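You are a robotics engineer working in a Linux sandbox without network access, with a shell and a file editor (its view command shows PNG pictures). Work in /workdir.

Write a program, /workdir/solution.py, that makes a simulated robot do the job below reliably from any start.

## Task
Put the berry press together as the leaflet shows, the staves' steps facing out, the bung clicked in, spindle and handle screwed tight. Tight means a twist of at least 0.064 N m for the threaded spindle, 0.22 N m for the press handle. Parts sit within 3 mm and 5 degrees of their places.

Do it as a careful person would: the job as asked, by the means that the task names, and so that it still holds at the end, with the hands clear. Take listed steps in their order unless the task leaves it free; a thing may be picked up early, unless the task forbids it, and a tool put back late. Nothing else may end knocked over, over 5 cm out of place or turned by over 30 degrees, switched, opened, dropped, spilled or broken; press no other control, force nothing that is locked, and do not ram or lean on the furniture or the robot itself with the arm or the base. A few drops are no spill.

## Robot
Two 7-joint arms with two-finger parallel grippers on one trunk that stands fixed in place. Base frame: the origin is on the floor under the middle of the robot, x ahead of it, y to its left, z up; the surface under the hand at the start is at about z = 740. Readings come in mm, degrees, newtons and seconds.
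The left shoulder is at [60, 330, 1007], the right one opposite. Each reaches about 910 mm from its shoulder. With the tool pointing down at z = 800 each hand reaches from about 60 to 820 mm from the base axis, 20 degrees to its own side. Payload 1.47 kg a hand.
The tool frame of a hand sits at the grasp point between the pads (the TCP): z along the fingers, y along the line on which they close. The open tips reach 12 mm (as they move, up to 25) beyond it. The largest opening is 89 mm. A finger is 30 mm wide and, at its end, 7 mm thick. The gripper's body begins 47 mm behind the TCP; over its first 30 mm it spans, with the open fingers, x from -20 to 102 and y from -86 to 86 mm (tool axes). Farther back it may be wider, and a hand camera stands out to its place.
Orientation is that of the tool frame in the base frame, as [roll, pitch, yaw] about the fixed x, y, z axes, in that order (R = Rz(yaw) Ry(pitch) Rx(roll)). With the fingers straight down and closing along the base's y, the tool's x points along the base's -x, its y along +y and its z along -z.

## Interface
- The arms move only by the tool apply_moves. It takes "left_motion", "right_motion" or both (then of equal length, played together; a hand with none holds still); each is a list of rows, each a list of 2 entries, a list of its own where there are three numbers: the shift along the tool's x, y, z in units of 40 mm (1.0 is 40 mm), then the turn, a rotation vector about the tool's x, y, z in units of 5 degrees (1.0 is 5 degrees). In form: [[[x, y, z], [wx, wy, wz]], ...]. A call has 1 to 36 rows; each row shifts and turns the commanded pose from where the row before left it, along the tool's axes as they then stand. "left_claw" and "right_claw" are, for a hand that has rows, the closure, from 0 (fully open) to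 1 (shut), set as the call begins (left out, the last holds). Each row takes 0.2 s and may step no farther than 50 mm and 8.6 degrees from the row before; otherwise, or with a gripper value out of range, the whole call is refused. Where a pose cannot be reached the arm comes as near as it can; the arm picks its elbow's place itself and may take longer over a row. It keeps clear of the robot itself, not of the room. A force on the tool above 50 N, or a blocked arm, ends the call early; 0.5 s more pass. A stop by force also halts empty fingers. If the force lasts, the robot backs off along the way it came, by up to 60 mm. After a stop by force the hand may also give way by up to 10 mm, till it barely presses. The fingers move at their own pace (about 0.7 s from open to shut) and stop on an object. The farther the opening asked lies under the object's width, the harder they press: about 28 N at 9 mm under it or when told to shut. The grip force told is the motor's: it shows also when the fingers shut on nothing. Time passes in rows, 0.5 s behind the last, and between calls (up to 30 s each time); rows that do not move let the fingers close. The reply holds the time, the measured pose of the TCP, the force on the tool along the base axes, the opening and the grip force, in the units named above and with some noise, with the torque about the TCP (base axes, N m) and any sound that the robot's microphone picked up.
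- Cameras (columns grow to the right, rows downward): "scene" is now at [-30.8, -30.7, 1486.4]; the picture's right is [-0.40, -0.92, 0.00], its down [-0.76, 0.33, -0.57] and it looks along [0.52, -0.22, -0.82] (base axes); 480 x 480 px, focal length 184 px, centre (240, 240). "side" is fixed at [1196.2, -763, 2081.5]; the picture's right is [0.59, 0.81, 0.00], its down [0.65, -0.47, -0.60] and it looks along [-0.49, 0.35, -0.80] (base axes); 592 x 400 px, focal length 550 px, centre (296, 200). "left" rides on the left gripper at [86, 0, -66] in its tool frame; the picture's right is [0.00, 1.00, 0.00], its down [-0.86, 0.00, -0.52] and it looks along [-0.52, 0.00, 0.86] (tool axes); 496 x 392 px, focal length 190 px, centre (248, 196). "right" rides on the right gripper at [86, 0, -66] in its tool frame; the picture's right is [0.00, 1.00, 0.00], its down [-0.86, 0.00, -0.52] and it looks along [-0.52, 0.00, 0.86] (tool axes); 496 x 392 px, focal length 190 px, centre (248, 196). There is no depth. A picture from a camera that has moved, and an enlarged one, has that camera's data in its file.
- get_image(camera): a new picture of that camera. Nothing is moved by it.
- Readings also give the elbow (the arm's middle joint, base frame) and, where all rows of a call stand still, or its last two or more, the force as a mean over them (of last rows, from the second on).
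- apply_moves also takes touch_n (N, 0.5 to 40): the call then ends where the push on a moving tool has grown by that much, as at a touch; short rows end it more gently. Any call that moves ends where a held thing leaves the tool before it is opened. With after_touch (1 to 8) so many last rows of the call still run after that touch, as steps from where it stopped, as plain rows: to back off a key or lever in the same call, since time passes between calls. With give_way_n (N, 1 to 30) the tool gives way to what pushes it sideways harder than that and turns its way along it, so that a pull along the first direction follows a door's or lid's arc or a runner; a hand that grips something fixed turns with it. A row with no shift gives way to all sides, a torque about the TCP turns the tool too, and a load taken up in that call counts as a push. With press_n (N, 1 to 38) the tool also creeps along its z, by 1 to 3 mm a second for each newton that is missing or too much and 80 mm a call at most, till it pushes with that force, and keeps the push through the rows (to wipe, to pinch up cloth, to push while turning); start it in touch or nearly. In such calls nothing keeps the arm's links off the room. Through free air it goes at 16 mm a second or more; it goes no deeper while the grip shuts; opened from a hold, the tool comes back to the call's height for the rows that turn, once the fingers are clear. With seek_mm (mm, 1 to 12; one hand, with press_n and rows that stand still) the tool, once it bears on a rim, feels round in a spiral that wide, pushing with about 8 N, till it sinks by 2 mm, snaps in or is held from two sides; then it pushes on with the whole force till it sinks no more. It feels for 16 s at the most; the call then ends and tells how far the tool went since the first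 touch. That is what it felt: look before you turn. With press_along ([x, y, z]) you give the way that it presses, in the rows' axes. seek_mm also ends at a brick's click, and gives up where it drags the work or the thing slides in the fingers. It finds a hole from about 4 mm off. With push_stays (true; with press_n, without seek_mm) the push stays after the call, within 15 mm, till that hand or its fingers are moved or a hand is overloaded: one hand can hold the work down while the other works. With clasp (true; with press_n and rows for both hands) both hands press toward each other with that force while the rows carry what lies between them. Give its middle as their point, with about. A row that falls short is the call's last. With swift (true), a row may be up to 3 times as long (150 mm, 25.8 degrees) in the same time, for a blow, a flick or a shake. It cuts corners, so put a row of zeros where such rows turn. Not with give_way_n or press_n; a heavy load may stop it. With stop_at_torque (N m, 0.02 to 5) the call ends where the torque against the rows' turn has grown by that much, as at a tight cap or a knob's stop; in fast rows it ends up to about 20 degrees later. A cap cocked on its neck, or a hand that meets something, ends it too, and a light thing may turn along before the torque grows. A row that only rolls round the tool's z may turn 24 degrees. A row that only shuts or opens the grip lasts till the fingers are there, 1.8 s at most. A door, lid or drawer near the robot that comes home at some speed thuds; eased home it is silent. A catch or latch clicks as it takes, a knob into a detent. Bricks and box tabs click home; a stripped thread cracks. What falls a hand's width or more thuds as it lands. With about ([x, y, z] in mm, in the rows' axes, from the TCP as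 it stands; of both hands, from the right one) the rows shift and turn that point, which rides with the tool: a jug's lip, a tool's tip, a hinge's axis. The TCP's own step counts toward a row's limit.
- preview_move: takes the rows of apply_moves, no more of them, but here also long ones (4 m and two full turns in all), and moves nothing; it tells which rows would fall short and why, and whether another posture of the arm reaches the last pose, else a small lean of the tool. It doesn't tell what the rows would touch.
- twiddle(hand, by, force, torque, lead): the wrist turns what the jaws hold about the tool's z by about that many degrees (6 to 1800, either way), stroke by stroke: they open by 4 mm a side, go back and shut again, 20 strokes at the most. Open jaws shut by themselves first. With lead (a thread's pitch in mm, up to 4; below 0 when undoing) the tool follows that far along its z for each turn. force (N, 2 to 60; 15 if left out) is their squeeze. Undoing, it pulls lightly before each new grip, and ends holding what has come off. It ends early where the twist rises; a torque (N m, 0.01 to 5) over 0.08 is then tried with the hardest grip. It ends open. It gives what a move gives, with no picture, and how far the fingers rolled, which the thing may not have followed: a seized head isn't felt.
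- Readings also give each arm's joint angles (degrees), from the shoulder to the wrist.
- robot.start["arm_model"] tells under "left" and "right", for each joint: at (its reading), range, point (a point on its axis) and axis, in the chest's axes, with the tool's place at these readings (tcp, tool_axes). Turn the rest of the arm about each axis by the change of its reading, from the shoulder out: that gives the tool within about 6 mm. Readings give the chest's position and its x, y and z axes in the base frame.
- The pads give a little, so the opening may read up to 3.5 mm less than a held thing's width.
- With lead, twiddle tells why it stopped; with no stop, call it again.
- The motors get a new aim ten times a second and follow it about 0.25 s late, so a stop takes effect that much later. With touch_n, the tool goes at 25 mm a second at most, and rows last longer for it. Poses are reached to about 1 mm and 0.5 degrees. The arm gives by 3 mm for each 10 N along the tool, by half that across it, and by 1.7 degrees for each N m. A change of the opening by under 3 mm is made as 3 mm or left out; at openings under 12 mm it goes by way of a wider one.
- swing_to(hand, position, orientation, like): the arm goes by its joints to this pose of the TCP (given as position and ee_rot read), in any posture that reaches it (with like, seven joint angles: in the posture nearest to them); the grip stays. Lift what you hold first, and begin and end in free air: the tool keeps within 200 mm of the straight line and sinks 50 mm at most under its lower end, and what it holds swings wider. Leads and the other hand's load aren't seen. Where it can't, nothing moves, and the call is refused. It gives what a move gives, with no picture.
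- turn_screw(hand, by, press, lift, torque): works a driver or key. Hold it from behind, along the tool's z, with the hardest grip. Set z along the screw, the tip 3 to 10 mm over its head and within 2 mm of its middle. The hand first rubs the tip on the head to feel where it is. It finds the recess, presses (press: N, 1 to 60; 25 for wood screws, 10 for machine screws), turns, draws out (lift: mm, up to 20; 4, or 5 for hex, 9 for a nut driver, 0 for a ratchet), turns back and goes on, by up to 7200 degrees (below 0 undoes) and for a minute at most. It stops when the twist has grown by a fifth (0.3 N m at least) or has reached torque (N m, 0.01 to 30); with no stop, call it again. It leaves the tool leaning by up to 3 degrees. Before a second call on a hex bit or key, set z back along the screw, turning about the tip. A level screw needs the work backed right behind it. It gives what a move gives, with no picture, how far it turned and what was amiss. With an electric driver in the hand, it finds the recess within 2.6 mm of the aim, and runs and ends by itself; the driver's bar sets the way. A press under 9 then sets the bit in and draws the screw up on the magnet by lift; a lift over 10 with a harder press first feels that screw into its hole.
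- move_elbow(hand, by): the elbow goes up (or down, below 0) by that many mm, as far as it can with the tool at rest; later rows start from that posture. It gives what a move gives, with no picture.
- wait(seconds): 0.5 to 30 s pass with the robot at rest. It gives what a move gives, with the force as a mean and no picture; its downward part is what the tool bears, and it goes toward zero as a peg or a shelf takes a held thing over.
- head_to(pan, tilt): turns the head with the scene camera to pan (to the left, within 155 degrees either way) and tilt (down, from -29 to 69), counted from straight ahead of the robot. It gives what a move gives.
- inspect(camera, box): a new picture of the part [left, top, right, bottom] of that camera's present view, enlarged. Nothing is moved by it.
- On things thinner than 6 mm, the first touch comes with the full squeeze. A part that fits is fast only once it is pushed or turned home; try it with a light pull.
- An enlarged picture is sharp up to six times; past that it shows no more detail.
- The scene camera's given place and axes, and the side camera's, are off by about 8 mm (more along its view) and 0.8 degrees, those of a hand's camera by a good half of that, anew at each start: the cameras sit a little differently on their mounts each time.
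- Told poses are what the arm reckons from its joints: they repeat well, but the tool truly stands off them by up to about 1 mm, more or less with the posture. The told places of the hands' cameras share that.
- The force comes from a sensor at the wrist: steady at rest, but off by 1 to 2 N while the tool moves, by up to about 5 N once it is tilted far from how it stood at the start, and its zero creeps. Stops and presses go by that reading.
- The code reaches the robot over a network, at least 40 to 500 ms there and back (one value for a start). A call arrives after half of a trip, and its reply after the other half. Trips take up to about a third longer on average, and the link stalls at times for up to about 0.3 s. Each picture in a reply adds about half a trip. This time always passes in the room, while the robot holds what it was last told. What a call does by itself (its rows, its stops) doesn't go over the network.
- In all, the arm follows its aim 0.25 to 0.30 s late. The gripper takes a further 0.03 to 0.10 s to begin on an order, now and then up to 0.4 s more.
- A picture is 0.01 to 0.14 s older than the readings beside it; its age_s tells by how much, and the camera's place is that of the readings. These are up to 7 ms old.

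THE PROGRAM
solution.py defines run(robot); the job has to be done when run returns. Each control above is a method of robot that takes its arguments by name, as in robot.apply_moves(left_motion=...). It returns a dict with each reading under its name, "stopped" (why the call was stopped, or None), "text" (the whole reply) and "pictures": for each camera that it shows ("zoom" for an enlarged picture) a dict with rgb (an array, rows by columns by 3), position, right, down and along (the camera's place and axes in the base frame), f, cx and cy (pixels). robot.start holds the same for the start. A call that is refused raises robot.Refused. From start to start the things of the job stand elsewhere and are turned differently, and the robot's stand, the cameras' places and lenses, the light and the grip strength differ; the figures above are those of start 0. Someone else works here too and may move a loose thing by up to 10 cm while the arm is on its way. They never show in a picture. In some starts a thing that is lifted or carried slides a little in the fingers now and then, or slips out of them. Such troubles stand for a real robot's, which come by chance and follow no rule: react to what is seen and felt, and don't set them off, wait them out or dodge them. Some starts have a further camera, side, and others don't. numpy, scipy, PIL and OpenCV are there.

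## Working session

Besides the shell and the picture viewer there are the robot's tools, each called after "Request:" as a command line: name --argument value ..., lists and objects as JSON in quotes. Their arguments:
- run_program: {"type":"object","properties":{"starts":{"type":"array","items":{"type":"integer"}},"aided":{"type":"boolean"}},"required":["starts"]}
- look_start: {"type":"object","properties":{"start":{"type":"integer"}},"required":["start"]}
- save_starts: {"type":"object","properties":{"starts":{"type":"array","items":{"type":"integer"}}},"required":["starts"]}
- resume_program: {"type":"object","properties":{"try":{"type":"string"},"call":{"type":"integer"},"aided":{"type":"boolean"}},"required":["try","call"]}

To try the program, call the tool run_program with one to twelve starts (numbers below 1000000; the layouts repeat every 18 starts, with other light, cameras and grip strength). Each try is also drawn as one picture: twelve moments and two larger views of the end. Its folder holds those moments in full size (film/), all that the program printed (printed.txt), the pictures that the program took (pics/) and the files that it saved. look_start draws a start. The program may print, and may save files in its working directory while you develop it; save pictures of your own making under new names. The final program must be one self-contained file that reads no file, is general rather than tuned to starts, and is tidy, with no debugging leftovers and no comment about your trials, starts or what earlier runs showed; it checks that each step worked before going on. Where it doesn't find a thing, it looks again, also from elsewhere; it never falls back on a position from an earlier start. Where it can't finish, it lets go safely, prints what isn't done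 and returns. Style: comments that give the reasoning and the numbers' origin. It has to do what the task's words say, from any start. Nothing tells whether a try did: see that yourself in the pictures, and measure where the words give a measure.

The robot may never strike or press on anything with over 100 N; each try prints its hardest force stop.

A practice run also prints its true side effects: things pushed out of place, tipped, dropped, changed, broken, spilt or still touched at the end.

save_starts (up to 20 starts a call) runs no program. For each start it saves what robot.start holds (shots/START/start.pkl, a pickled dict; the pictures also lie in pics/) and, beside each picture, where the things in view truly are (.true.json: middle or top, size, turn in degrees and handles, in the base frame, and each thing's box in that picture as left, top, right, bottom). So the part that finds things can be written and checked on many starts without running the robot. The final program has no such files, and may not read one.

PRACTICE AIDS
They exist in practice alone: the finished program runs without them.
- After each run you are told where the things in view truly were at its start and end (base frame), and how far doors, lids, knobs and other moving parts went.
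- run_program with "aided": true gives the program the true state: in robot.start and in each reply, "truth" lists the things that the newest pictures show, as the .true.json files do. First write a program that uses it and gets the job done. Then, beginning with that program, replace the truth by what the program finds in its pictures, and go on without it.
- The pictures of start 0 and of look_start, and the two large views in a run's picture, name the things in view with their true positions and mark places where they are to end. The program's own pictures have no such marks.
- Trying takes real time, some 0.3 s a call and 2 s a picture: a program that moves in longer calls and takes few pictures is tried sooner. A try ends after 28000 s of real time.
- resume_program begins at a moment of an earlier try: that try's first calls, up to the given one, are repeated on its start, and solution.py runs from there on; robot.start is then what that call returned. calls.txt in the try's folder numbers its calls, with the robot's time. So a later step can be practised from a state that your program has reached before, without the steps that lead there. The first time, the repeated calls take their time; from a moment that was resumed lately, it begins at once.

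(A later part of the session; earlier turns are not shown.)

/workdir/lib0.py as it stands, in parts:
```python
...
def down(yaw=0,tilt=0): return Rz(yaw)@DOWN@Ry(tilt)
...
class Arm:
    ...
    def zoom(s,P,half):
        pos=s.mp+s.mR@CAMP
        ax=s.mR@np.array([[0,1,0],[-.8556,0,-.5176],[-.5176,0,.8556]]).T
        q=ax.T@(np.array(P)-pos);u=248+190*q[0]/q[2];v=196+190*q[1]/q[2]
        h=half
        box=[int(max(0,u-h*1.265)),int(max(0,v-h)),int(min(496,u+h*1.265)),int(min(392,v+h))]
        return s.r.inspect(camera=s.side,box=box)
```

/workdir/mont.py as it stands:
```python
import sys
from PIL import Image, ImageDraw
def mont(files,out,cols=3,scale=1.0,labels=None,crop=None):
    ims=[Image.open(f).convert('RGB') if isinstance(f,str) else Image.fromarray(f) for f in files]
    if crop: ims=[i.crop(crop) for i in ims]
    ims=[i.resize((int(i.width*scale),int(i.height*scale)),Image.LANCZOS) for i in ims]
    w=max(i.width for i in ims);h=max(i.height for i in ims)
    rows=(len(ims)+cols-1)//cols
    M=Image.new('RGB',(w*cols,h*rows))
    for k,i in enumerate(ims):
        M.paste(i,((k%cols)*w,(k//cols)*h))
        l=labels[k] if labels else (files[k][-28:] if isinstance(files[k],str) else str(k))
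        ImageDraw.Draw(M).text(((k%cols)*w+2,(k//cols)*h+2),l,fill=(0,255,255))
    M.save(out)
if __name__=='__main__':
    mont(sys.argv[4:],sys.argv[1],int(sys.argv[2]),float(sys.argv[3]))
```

View /workdir/m2.png

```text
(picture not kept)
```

View /workdir/m.png

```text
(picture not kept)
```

```bash
cd /workdir
python3 - <<'E'
from mont import *
import glob,numpy as np
f=sorted(glob.glob('runs/003_start0/pics/*zoom.png'))
mont(f[:2],'m.png',2,1.5)
im=Image.open('runs/004_start0/film.png');print(im.size)
E
```

```text
(1280, 1000)
```

View /workdir/m.png

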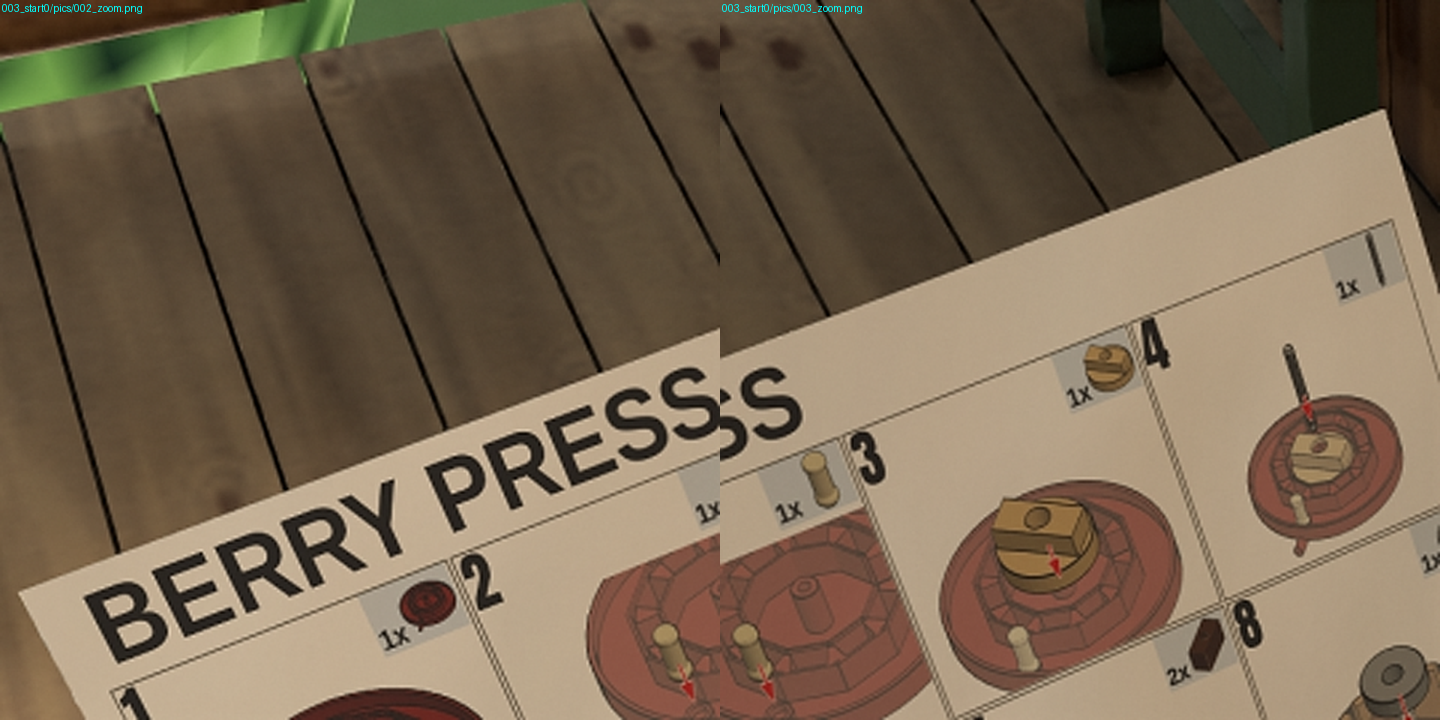

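View /workdir/runs/004_start0/film.png

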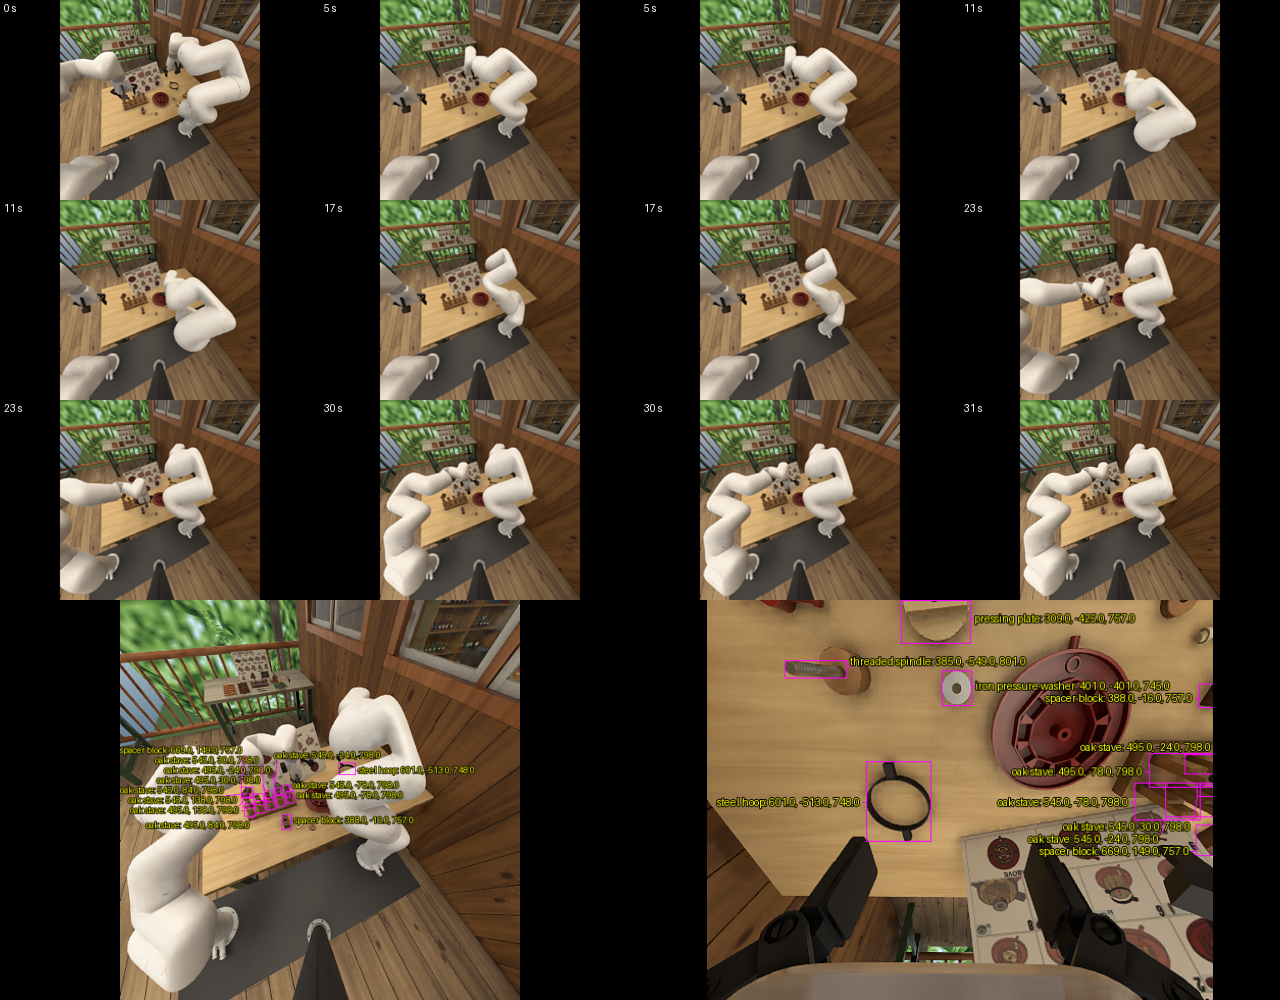

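```bash
cd /workdir
cat > reach.py <<'E'
import pickle,json,glob,numpy as np,cv2
def ray(c,u,v,z):
    d=c['along']+c['right']*(u-c['cx'])/c['f']+c['down']*(v-c['cy'])/c['f']
    return c['position']+d*(z-c['position'][2])/d[2]
for s in range(18):
    st=pickle.load(open(f'shots/{s}/start.pkl','rb'))
    c=st['pictures']['right'];im=c['rgb'].astype(float)
    xs=np.arange(150,900,2.);ys=np.arange(-800,500,2.)
    X,Y=np.meshgrid(xs,ys,indexing='ij');P=np.stack([X,Y,0*X+755],-1)-c['position']
    z=P@c['along'];u=(P@c['right'])/z*c['f']+c['cx'];v=(P@c['down'])/z*c['f']+c['cy']
    o=cv2.remap(im.astype(np.float32),u.astype(np.float32),v.astype(np.float32),1)+3
    red=((o[...,0]/o[...,1]>1.35)&(o[...,1]/o[...,2]<1.25)).astype(np.float32)
    k=np.zeros((101,101),np.float32);cv2.circle(k,(50,50),49,1,-1)
    sc=cv2.filter2D(red,-1,k);i,j=np.unravel_index(sc.argmax(),sc.shape);b=np.array([xs[i],ys[j]])
    d={}
    for f in glob.glob(f'shots/{s}/pics/*.true.json'):
        for t in json.load(open(f))['things']: d[(t['name'],tuple(t['centre']))]=t
    dR=lambda p:int(np.hypot(p[0]-60,p[1]+330));dL=lambda p:int(np.hypot(p[0]-60,p[1]-330))
    sv=sorted(dR(k[1]) for k in d if k[0]=='oak stave')
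    print(s,'base',b,round(sc.max()/k.sum(),2),'R',dR(b),'L',dL(b),'stavesR',sv,'maxL',max(dL(k[1]) for k in d if k[0]=='oak stave'),'|',' '.join(f"{k[0].split()[-1][:3]} {dR(k[1])}"+(f"/{dL(k[1])}" if 'block' in k[0] else '') for k in sorted(d) if k[0]!='oak stave'))
E
python3 reach.py
```

```text
0 base [ 454. -256.] 0.66 R 400 L 706 stavesR [502, 531, 546, 564, 573, 600, 604, 637, 638, 673] maxL 633 | was 348 pla 266 blo 454/476 blo 774/635 hoo 571 spi 391
1 base [ 456. -252.] 0.88 R 403 L 703 stavesR [410, 445, 451, 483, 496, 525, 541, 569, 589, 613] maxL 529 | was 510 pla 311 blo 396/384 blo 727/610 hoo 445 spi 451
2 base [ 552. -252.] 0.71 R 498 L 762 stavesR [600, 611, 625, 645, 650, 659, 669, 673, 691, 713] maxL 724 | was 414 pla 412 blo 498/533 blo 810/560 hoo 588 spi 599
3 base [ 504. -252.] 0.87 R 450 L 732 stavesR [534, 566, 576, 601, 606, 639, 639, 675, 679, 713] maxL 654 | was 334 pla 267 blo 418/416 blo 569/464 hoo 525 spi 547
4 base [ 506. -156.] 0.82 R 478 L 659 stavesR [664, 686, 710, 710, 731, 739, 754, 770, 781, 810] maxL 640 | was 311 pla 353 blo 495/409 blo 626/733 hoo 504 spi 420
5 base [ 512. -298.] 0.91 R 453 L 773 stavesR [533, 560, 578, 591, 603, 624, 631, 661, 663, 698] maxL 679 | was 317 pla 387 blo 468/577 blo 751/707 hoo 540 spi 573
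6 base [ 606. -150.] 0.91 R 574 L 726 stavesR [700, 725, 746, 753, 769, 784, 795, 817, 824, 856] maxL 670 | was 392 pla 459 blo 388/693 blo 700/441 hoo 666 spi 638
7 base [ 506. -152.] 0.91 R 480 L 656 stavesR [634, 663, 678, 696, 705, 731, 736, 768, 769, 805] maxL 672 | was 361 pla 329 blo 575/346 blo 486/422 hoo 481 spi 452
8 base [ 506. -202.] 0.89 R 464 L 694 stavesR [590, 609, 633, 637, 655, 660, 677, 690, 703, 732] maxL 629 | was 601 pla 308 blo 425/431 blo 745/640 hoo 603 spi 455
9 base [ 558. -154.] 0.93 R 528 L 694 stavesR [680, 702, 726, 729, 748, 758, 772, 790, 799, 830] maxL 680 | was 416 pla 627 blo 610/516 blo 745/458 hoo 583 spi 502
10 base [ 462. -298.] 0.94 R 403 L 745 stavesR [520, 534, 553, 568, 577, 581, 599, 605, 622, 647] maxL 690 | was 664 pla 361 blo 358/439 blo 470/510 hoo 507 spi 484
11 base [ 458. -200.] 0.87 R 418 L 662 stavesR [518, 553, 560, 592, 603, 633, 649, 676, 695, 721] maxL 581 | was 225 pla 322 blo 479/366 blo 754/435 hoo 529 spi 350
12 base [ 560. -200.] 0.93 R 516 L 728 stavesR [609, 646, 649, 683, 691, 723, 734, 764, 777, 807] maxL 639 | was 622 pla 339 blo 534/400 blo 645/474 hoo 752 spi 590
13 base [ 464. -202.] 0.89 R 423 L 668 stavesR [522, 554, 564, 590, 594, 627, 629, 664, 669, 703] maxL 531 | was 303 pla 344 blo 458/332 blo 225/639 hoo 493 spi 401
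14 base [ 458. -194.] 0.91 R 420 L 658 stavesR [560, 596, 597, 633, 638, 671, 681, 713, 725, 754] maxL 596 | was 346 pla 323 blo 549/285 blo 500/480 hoo 493 spi 535
15 base [562. -98.] 0.78 R 553 L 659 stavesR [654, 687, 696, 727, 739, 769, 784, 813, 829, 856] maxL 625 | was 413 pla 331 blo 740/411 blo 938/598 hoo 539 spi 584
16 base [ 452. -200.] 0.8 R 412 L 659 stavesR [570, 607, 608, 643, 647, 681, 689, 721, 732, 763] maxL 598 | was 441 pla 229 blo 559/320 blo 497/411 hoo 455 spi 278
17 base [ 464. -206.] 0.88 R 422 L 671 stavesR [496, 532, 536, 570, 578, 610, 623, 652, 668, 695] maxL 558 | was 385 pla 264 blo 539/272 blo 731/411 hoo 623 spi 472
```

```bash
cd /workdir
cat > lib0.py <<'E'
import numpy as np, pickle
from scipy.spatial.transform import Rotation as Rot
def Rz(d): return Rot.from_euler('z',d,degrees=True).as_matrix()
def Ry(d): return Rot.from_euler('y',d,degrees=True).as_matrix()
def Rx(d): return Rot.from_euler('x',d,degrees=True).as_matrix()
DOWN=np.diag([-1.,1,-1])
def down(yaw=0,tilt=0): return Rz(yaw)@DOWN@Ry(tilt)
CAMP=np.array([86.,0,-66])
CAMR=np.array([[0,1,0],[-.8556,0,-.5176],[-.5176,0,.8556]]).T
SHOTS=[]
class Arm:
    def __init__(s,robot,side):
        s.r=robot;s.side=side;s.take(robot.start);s.tilt=0
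        j7=robot.start[side+'_joint angles'][6]
        y=np.degrees(np.arctan2(-s.mR[0,1],s.mR[1,1]))
        want=s.az(s.mp)+180+(j7 if side=='left' else -j7)
        s.yaw=y+360*round((want-y)/360)
    def az(s,p): return np.degrees(np.arctan2(p[1]-(330 if s.side=='left' else -330),p[0]-60))
    def take(s,rep):
        s.rep=rep
        s.mp=np.array(rep[s.side+'_position'],float);s.mR=Rot.from_euler('xyz',rep[s.side+'_ee_rot'],degrees=True).as_matrix()
        s.f=np.array(rep[s.side+'_force']);s.w=rep[s.side+'_gripper_width']
    def call(s,rows,claw=None,**kw):
        for i in range(0,len(rows),36):
            a={s.side+'_motion':rows[i:i+36]}
            if claw is not None:a[s.side+'_claw']=claw
            rep=s.r.apply_moves(**a,**kw);s.take(rep)
            if rep['stopped']:break
        return rep
    def go(s,p,yaw=None,tilt=None,claw=None,step=45,astep=8,quiet=False,**kw):
        p=np.array(p,float);yaw=s.yaw if yaw is None else yaw;tilt=s.tilt if tilt is None else tilt
        n=max(1,int(np.ceil(max(np.linalg.norm(p-s.mp)/step,np.hypot(yaw-s.yaw,tilt-s.tilt)/astep))))
        rows=[];pk,Rk=s.mp,s.mR
        for k in range(1,n+1):
            q=s.mp+(p-s.mp)*k/n;Q=down(s.yaw+(yaw-s.yaw)*k/n,s.tilt+(tilt-s.tilt)*k/n)
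            rv=Rot.from_matrix(Rk.T@Q).as_rotvec(degrees=True)
            rv*=min(1,8.5/max(1e-9,np.linalg.norm(rv)))
            rows.append([(Rk.T@(q-pk)/40).tolist(),(rv/5).tolist()]);pk,Rk=q,Rk@Rot.from_rotvec(rv,degrees=True).as_matrix()
        rep=s.call(rows,claw,**kw);s.yaw,s.tilt=yaw,tilt
        if not quiet: print(s.side[0],p.round(1),round(yaw),round(tilt),'err',(s.mp-p).round(1),Rot.from_matrix(s.mR@down(yaw,tilt).T).as_rotvec(degrees=True).round(1),'f',s.f,'w',s.w,rep['stopped'],np.round(rep[s.side+'_joint angles']).astype(int).tolist())
        return rep
    def zoom(s,P,radius,tag=''):
        q=(s.mR@CAMR).T@(np.array(P)-s.mp-s.mR@CAMP);u=248+190*q[0]/q[2];v=196+190*q[1]/q[2]
        h=min(196,max(33,190*radius/q[2]));w=h*496/392
        u=np.clip(u,w,496-w);v=np.clip(v,h,392-h)
        rep=s.r.inspect(camera=s.side,box=[int(round(u-w)),int(round(v-h)),int(round(u+w)),int(round(v+h))])
        s.take(rep)
        SHOTS.append(dict(rep['pictures']['zoom'],tag=tag,side=s.side,tcp=s.mp,R=s.mR,w=s.w,truth=rep.get('truth')))
        return rep
    def view(s,P,yaw,tilt,dist,radius,tag='',off=0):
        R=down(yaw,tilt);d=R@CAMR@np.array([0,-np.sin(np.radians(off)),np.cos(np.radians(off))])
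        s.go(np.array(P)-d*dist-R@CAMP,yaw,tilt)
        return s.zoom(P,radius,tag)
def dump(): pickle.dump(SHOTS,open('shots.pkl','wb'))
E
cat > main0.py <<'E'
def run(robot):
    L=Arm(robot,'left');R=Arm(robot,'right')
    L.go([380,300,1050],60)
    B=[455,-254,760]
    for yaw,tilt,d in ((30,0,260),(90,0,260),(90,31,260),(150,0,260),(210,0,260),(270,0,260),(270,31,260),(320,0,260),(270,-25,300)):
        R.view(B,yaw,tilt,d,110,'base')
        R.zoom(B,65,'base')
    R.go([450,-300,950],180,0)
    for d in ([1,0,0],[0.5,0,0],[0.5,0,0],[0,0.3,0],[0,0.3,0],[0,-0.6,0],[0,0,0],[-2,0,0],[0,0,0.5],[0,0,-0.5]):
        p0=R.mp.copy();R.call([[(R.mR.T@np.array(d)/40).tolist(),[0,0,0]]]);p1=R.mp.copy();R.take(robot.wait(seconds=0.5));print(d,(p1-p0).round(2),(R.mp-p0).round(2))
    for tag,P,r,d in (('plate',[309,-425,757],55,210),('washer',[401,-401,745],30,210),('spindle',[385,-549,800],70,230),('handle',[300,-614,750],65,230),('hoop',[601,-513,750],100,240)):
        for yaw,tilt in ((60,0),(150,-15),(240,0),(240,31)):
            R.view(P,yaw,tilt,d+(30 if tilt>0 else 0)+(30 if tilt<0 else 0),r,tag)
    R.go([450,-450,1050],180,0)
    dump()
    for tag,P,r,d in (('rack',[520,30,790],150,300),('stave',[495,84,800],65,220),('block',[388,-16,757],45,230),('bung',[333,-80,748],25,220),('stand',[297,-140,748],25,220)):
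        for yaw,tilt in ((0,0),(90,-15),(180,0),(270,0),(270,31)):
            L.view(P,yaw,tilt,d+(30 if tilt>0 else 0)+(30 if tilt<0 else 0),r,tag)
    dump()
E
cat lib0.py main0.py > solution.py
```

```text
(no output)
```

Request:
run_program --starts '[0]' --aided true

```text
start 0: the program crashed; ended at 5 s after 3 calls; force stops 0; side effects: none; picture: runs/005_start0/film.png
truly, at the start (base frame, mm): oak stave middle [495.0, 138.0, 798.0], turned 180.0 degrees; oak stave middle [495.0, 84.0, 798.0], turned 180.0 degrees; oak stave middle [495.0, 30.0, 798.0], turned 180.0 degrees; oak stave middle [495.0, -24.0, 798.0], turned 180.0 degrees; oak stave middle [495.0, -78.0, 798.0], turned 180.0 degrees; oak stave middle [545.0, 138.0, 798.0], turned 180.0 degrees; oak stave middle [545.0, 84.0, 798.0], turned 180.0 degrees; oak stave middle [545.0, 30.0, 798.0], turned 180.0 degrees; oak stave middle [545.0, -24.0, 798.0], turned 180.0 degrees; oak stave middle [545.0, -78.0, 798.0], turned 180.0 degrees; steel hoop middle [601.0, -513.0, 748.0], turned 4.0 degrees; pressing plate middle [309.0, -425.0, 757.0], turned -85.0 degrees; spacer block middle [388.0, -16.0, 757.0], turned -5.0 degrees; spacer block middle [669.0, 149.0, 757.0], turned 147.0 degrees; iron pressure washer middle [401.0, -401.0, 745.0], turned 76.0 degrees; threaded spindle middle [385.0, -549.0, 801.0], turned -76.0 degrees
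truly, at the end (base frame, mm): oak stave middle [495.0, 138.0, 798.0], turned 180.0 degrees; oak stave middle [495.0, 84.0, 798.0], turned 180.0 degrees; oak stave middle [495.0, 30.0, 798.0], turned 180.0 degrees; oak stave middle [495.0, -24.0, 798.0], turned 180.0 degrees; oak stave middle [495.0, -78.0, 798.0], turned 180.0 degrees; oak stave middle [545.0, 138.0, 798.0], turned 180.0 degrees; oak stave middle [545.0, 84.0, 798.0], turned 180.0 degrees; oak stave middle [545.0, 30.0, 798.0], turned 180.0 degrees; oak stave middle [545.0, -24.0, 798.0], turned 180.0 degrees; oak stave middle [545.0, -78.0, 798.0], turned 180.0 degrees; steel hoop middle [601.0, -513.0, 748.0], turned 4.0 degrees; pressing plate middle [309.0, -425.0, 757.0], turned -85.0 degrees; spacer block middle [388.0, -16.0, 757.0], turned -5.0 degrees; spacer block middle [669.0, 149.0, 757.0], turned 147.0 degrees; iron pressure washer middle [401.0, -401.0, 745.0], turned 76.0 degrees; threaded spindle middle [385.0, -549.0, 801.0], turned -76.0 degrees
l [ 380.  300. 1050.] 60 0 err [0.  0.5 0.3] [-0.4 -0.   0.2] f [ 0.2 -0.6 -0.3] w 88.8 None [15, -31, -8, 132, -4, 79, -111]
r [ 412.9 -278.3  916.5] 30 0 err [ 0.5 -0.2  1.1] [ 0.2 -0.1  0.1] f [ 0.2 -0.1  0.1] w 88.8 None [-44, -28, 49, 143, 25, 59, 138]
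Traceback (most recent call last):
  File "solution.py", line 60, in run
    R.view(B,yaw,tilt,d,110,'base')
    ~~~~~~^^^^^^^^^^^^^^^^^^^^^^^^^
  File "solution.py", line 53, in view
    return s.zoom(P,radius,tag)
           ~~~~~~^^^^^^^^^^^^^^
  File "solution.py", line 47, in zoom
    s.take(rep)
    ~~~~~~^^^^^
  File "solution.py", line 21, in take
    s.mp=np.array(rep[s.side+'_position'],float);s.mR=Rot.from_euler('xyz',rep[s.side+'_ee_rot'],degrees=True).as_matrix()
                  ~~~^^^^^^^^^^^^^^^^^^^^
KeyError: 'right_position'
```

```bash
cd /workdir; sed -i '/^        s.take(rep)$/d' lib0.py; grep -n "take(rep)" lib0.py; cat lib0.py main0.py > solution.py
```

```text
27:            rep=s.r.apply_moves(**a,**kw);s.take(rep)
```

Request:
run_program --starts '[0]' --aided true

```text
start 0: the program ran to its end; ended at 227 s after 140 calls; force stops 0; side effects: none; picture: runs/006_start0/film.png
truly, at the start (base frame, mm): oak stave middle [495.0, 138.0, 798.0], turned 180.0 degrees; oak stave middle [495.0, 84.0, 798.0], turned 180.0 degrees; oak stave middle [495.0, 30.0, 798.0], turned 180.0 degrees; oak stave middle [495.0, -24.0, 798.0], turned 180.0 degrees; oak stave middle [495.0, -78.0, 798.0], turned 180.0 degrees; oak stave middle [545.0, 138.0, 798.0], turned 180.0 degrees; oak stave middle [545.0, 84.0, 798.0], turned 180.0 degrees; oak stave middle [545.0, 30.0, 798.0], turned 180.0 degrees; oak stave middle [545.0, -24.0, 798.0], turned 180.0 degrees; oak stave middle [545.0, -78.0, 798.0], turned 180.0 degrees; steel hoop middle [601.0, -513.0, 748.0], turned 4.0 degrees; pressing plate middle [309.0, -425.0, 757.0], turned -85.0 degrees; spacer block middle [388.0, -16.0, 757.0], turned -5.0 degrees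; spacer block middle [669.0, 149.0, 757.0], turned 147.0 degrees; iron pressure washer middle [401.0, -401.0, 745.0], turned 76.0 degrees; threaded spindle middle [385.0, -549.0, 801.0], turned -76.0 degrees
truly, at the end (base frame, mm): oak stave middle [495.0, 138.0, 798.0], turned 180.0 degrees; oak stave middle [495.0, 84.0, 798.0], turned 180.0 degrees; oak stave middle [495.0, 30.0, 798.0], turned 180.0 degrees; oak stave middle [495.0, -24.0, 798.0], turned 180.0 degrees; oak stave middle [495.0, -78.0, 798.0], turned 180.0 degrees; oak stave middle [545.0, 138.0, 798.0], turned 180.0 degrees; oak stave middle [545.0, 84.0, 798.0], turned 180.0 degrees; oak stave middle [545.0, 30.0, 798.0], turned 180.0 degrees; oak stave middle [545.0, -24.0, 798.0], turned 180.0 degrees; oak stave middle [545.0, -78.0, 798.0], turned 180.0 degrees; steel hoop middle [601.0, -513.0, 748.0], turned 4.0 degrees; pressing plate middle [309.0, -425.0, 757.0], turned -85.0 degrees; spacer block middle [388.0, -16.0, 757.0], turned -5.0 degrees; spacer block middle [669.0, 149.0, 757.0], turned 147.0 degrees; iron pressure washer middle [401.0, -401.0, 745.0], turned 76.0 degrees; threaded spindle middle [385.0, -549.0, 801.0], turned -76.0 degrees
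.3 -0.3  0. ] w 88.8 None [47, 4, -16, 120, 1, 56, -149]
l [495.    3.8 931.6] 90 -15 err [0.2 0.4 0.6] [-0.1  0.2 -0. ] f [ 0.5 -0.2  0.2] w 88.8 None [57, 25, -20, 91, -3, 75, -50]
l [522.9  84.  922.2] 180 0 err [-0.6  0.1 -0.3] [-0.  -0.1 -0.1] f [0.  0.1 0.2] w 88.8 None [57, 14, -31, 109, 9, 59, 22]
l [495.  111.9 922.2] 270 0 err [ 0.4 -1.   0.2] [-0.1 -0.1  0. ] f [ 0.3 -0.3  0. ] w 88.8 None [68, 8, -43, 117, 6, 57, 112]
l [495.   45.  949.1] 270 31 err [ 0.5 -0.2 -0.5] [0.2 0.  0.1] f [ 0.  -0.5  0.2] w 88.8 None [75, 34, -42, 85, -3, 88, 125]
l [355.  -16.  887.8] 0 0 err [-0.2 -0.1 -0.4] [ 0.   0.3 -0.1] f [0.1 0.1 0.1] w 88.8 None [90, 4, -41, 127, 4, 50, -133]
l [ 388.  -103.4  895.6] 90 -15 err [-1.   0.3  0.1] [-0.  -0.   0.3] f [ 0.2 -0.1  0. ] w 88.8 None [92, 36, -47, 90, 16, 76, -47]
l [421.  -16.  887.8] 180 0 err [1.  0.1 1.1] [-0.3 -0.3 -0.1] f [ 0.3 -0.1  0.1] w 88.8 None [109, 29, -72, 116, 33, 59, 20]
l [388.   17.  887.8] 270 0 err [ 0.5  0.6 -0.4] [ 0.1 -0.  -0.2] f [0.  0.  0.2] w 88.8 None [124, 44, -92, 124, 49, 68, 98]
l [388.  -54.9 916.1] 270 31 err [ 0.3 -0.8 -0.4] [0.2 0.  0. ] f [ 0.3 -0.4  0.2] w 88.8 None [104, 60, -77, 82, 30, 98, 118]
l [305.1 -80.  870.2] 0 0 err [ 0.7 -0.2  0.4] [-0.1  0.  -0.1] f [ 0.2 -0.5  0.3] w 88.8 None [105, 12, -47, 123, 12, 49, -130]
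l [ 333.  -160.2  879.6] 90 -15 err [-0.4  0.4  0.2] [0.3 0.1 0.1] f [ 0.4 -0.3  0. ] w 88.8 None [101, 46, -54, 83, 27, 81, -45]
l [360.9 -80.  870.2] 180 0 err [ 0.5  0.1 -1. ] [-0.3 -0.1  0.1] f [ 0.1 -0.1  0.2] w 88.8 None [120, 43, -78, 114, 48, 65, 22]
l [333.  -52.1 870.2] 270 0 err [-0.8 -1.1 -0.2] [-0.2  0.1 -0.1] f [ 0.  -0.2  0. ] w 88.8 None [130, 56, -91, 120, 60, 74, 104]
l [ 333.  -119.   897.1] 270 31 err [-0.2  0.4 -0.3] [ 0.5 -0.3 -0.1] f [-0.1 -0.7  0. ] w 88.8 None [105, 66, -78, 71, 38, 106, 124]
l [ 269.1 -140.   870.2] 0 0 err [ 0.4 -0.3  1.5] [-0.6  0.2  0.2] f [-0.2  0.   0. ] w 88.8 None [82, 15, -17, 115, 6, 50, -118]
l [ 297.  -220.2  879.6] 90 -15 err [-0.6 -0.1 -1.3] [0.4 0.1 0.2] f [ 0.5 -0.5 -0.1] w 88.8 None [87, 47, -30, 68, 14, 85, -30]
l [ 324.9 -140.   870.2] 180 0 err [ 0.2 -0.9  0.2] [-0.  -0.1 -0.3] f [ 0.2 -0.3  0. ] w 88.8 None [105, 28, -51, 108, 26, 56, 43]
l [ 297.  -112.1  870.2] 270 0 err [0.8 1.1 0.3] [-0.1 -0.1  0.2] f [-0.1 -0.2  0.3] w 88.8 None [126, 34, -73, 116, 38, 59, 125]
l [ 297.  -179.   897.1] 270 31 err [ 0.1 -0.1 -0.2] [ 0.1 -0.   0. ] f [ 0.1 -0.6  0.4] w 88.8 None [93, 62, -56, 51, 28, 109, 141]
```

```bash
cd /workdir; cat runs/006_start0/printed.txt | head -24; ls runs/006_start0 ; ls
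```

```text
l [ 380.  300. 1050.] 60 0 err [0.  0.5 0.3] [-0.4 -0.   0.2] f [ 0.2 -0.6 -0.3] w 88.8 None [15, -31, -8, 132, -4, 79, -111]
r [ 412.9 -278.3  916.5] 30 0 err [ 0.5 -0.2  1.1] [ 0.2 -0.1  0.1] f [ 0.2 -0.1  0.1] w 88.8 None [-44, -28, 49, 143, 25, 59, 138]
r [ 455.  -302.6  916.5] 90 0 err [-0.2 -0.3 -0.3] [-0.2  0.1 -0.1] f [ 0.1 -0.1  0. ] w 88.8 None [-39, -14, 42, 137, 11, 54, 85]
r [ 455.  -215.1  919.1] 90 31 err [-1.   0.4 -1.1] [0.1 0.1 0. ] f [ 0.  -0.2 -0.1] w 88.8 None [-41, 13, 75, 122, -38, 79, 141]
r [ 497.1 -278.3  916.5] 150 0 err [-0.5 -0.1  0.2] [ 0.  -0.1  0. ] f [ 0.4 -0.4 -0.1] w 88.8 None [-79, 44, 99, 125, -47, 71, 72]
r [ 497.1 -229.7  916.5] 210 0 err [ 0.8 -0.3  0.3] [ 0.1  0.  -0.1] f [ 0.2 -0.1  0.3] w 88.8 None [-68, 55, 100, 122, -55, 79, 23]
r [ 455.  -205.4  916.5] 270 0 err [-0.  -0.4  0. ] [-0.1 -0.2 -0.2] f [ 0.4 -0.1  0. ] w 88.8 None [-68, 65, 107, 128, -61, 87, -26]
r [ 455.  -292.9  919.1] 270 31 err [1.  2.1 0.1] [-0.1 -0.1  0.2] f [ 0.1 -0.2  0.3] w 88.8 None [-92, 90, 106, 132, -56, 81, -48]
r [ 417.8 -222.8  916.5] 320 0 err [-0.4 -1.   1.1] [-0.1  0.5 -0.2] f [ 0.1 -0.1  0. ] w 88.8 None [-72, 75, 112, 134, -63, 95, -73]
r [ 455.  -110.6  903.5] 270 -25 err [-0.3  0.1  0.3] [ 0.2 -0.4  0.3] f [0.  0.1 0. ] w 88.8 None [-28, 49, 87, 109, -58, 100, -15]
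r [ 450. -300.  950.] 180 0 err [-0.2 -0.5 -0.3] [0.1 0.3 0.1] f [0.2 0.  0.1] w 88.8 None [-92, 51, 112, 130, -47, 80, 43]
[1, 0, 0] [ 1.6  0.1 -0.3] [ 1.5  0.3 -0.3]
[0.5, 0, 0] [0. 0. 0.] [0. 0. 0.]
[0.5, 0, 0] [ 1.1 -0.3  0.4] [ 1.  -0.3  0.4]
[0, 0.3, 0] [0.1 0.  0. ] [0.1 0.  0. ]
[0, 0.3, 0] [0. 0. 0.] [0. 0. 0.]
[0, -0.6, 0] [0. 0. 0.] [0. 0. 0.]
[0, 0, 0] [0. 0. 0.] [-0.1  0.   0. ]
[-2, 0, 0] [-2.4 -0.2 -0.2] [-2.3 -0.3 -0.1]
[0, 0, 0.5] [-0.1  0.2  1. ] [-0.1  0.2  0.9]
[0, 0, -0.5] [ 0.3 -0.3 -1.1] [ 0.3 -0.3 -1. ]
r [ 297.7 -444.7  870.7] 60 0 err [-0.6  0.8 -0.5] [-0.2 -0.3 -0.3] f [0.3 0.2 0. ] w 88.8 None [-152, 56, 126, 162, -47, 68, 132]
r [ 372.2 -461.5  881.7] 150 -15 err [ 0.4 -0.2 -0.3] [-0.   0.1  0. ] f [-0.1 -0.5  0. ] w 88.8 None [-112, 59, 102, 133, -48, 88, 49]
r [ 320.3 -405.3  870.7] 240 0 err [ 0.5 -0.1  0.7] [0.1 0.  0. ] f [ 0.1  0.  -0.1] w 88.8 None [-122, 84, 115, 157, -64, 94, -23]
calls.txt
film
film.png
pics
printed.txt
shots.pkl
solution.py
lib0.py
m.png
m2.png
main0.py
mont.py
pics
reach.py
runs
shots
solution.py
start0
```

```bash
cd /workdir
python3 - <<'E'
from mont import *
import pickle
S=pickle.load(open('runs/006_start0/shots.pkl','rb'))
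b=[s for s in S if s['tag']=='base']
mont([b[i]['rgb'] for i in (5,13,16,17)],'m.png',2,1.5,labels=['5','13','16','17'])
E
```

```text
(no output)
```

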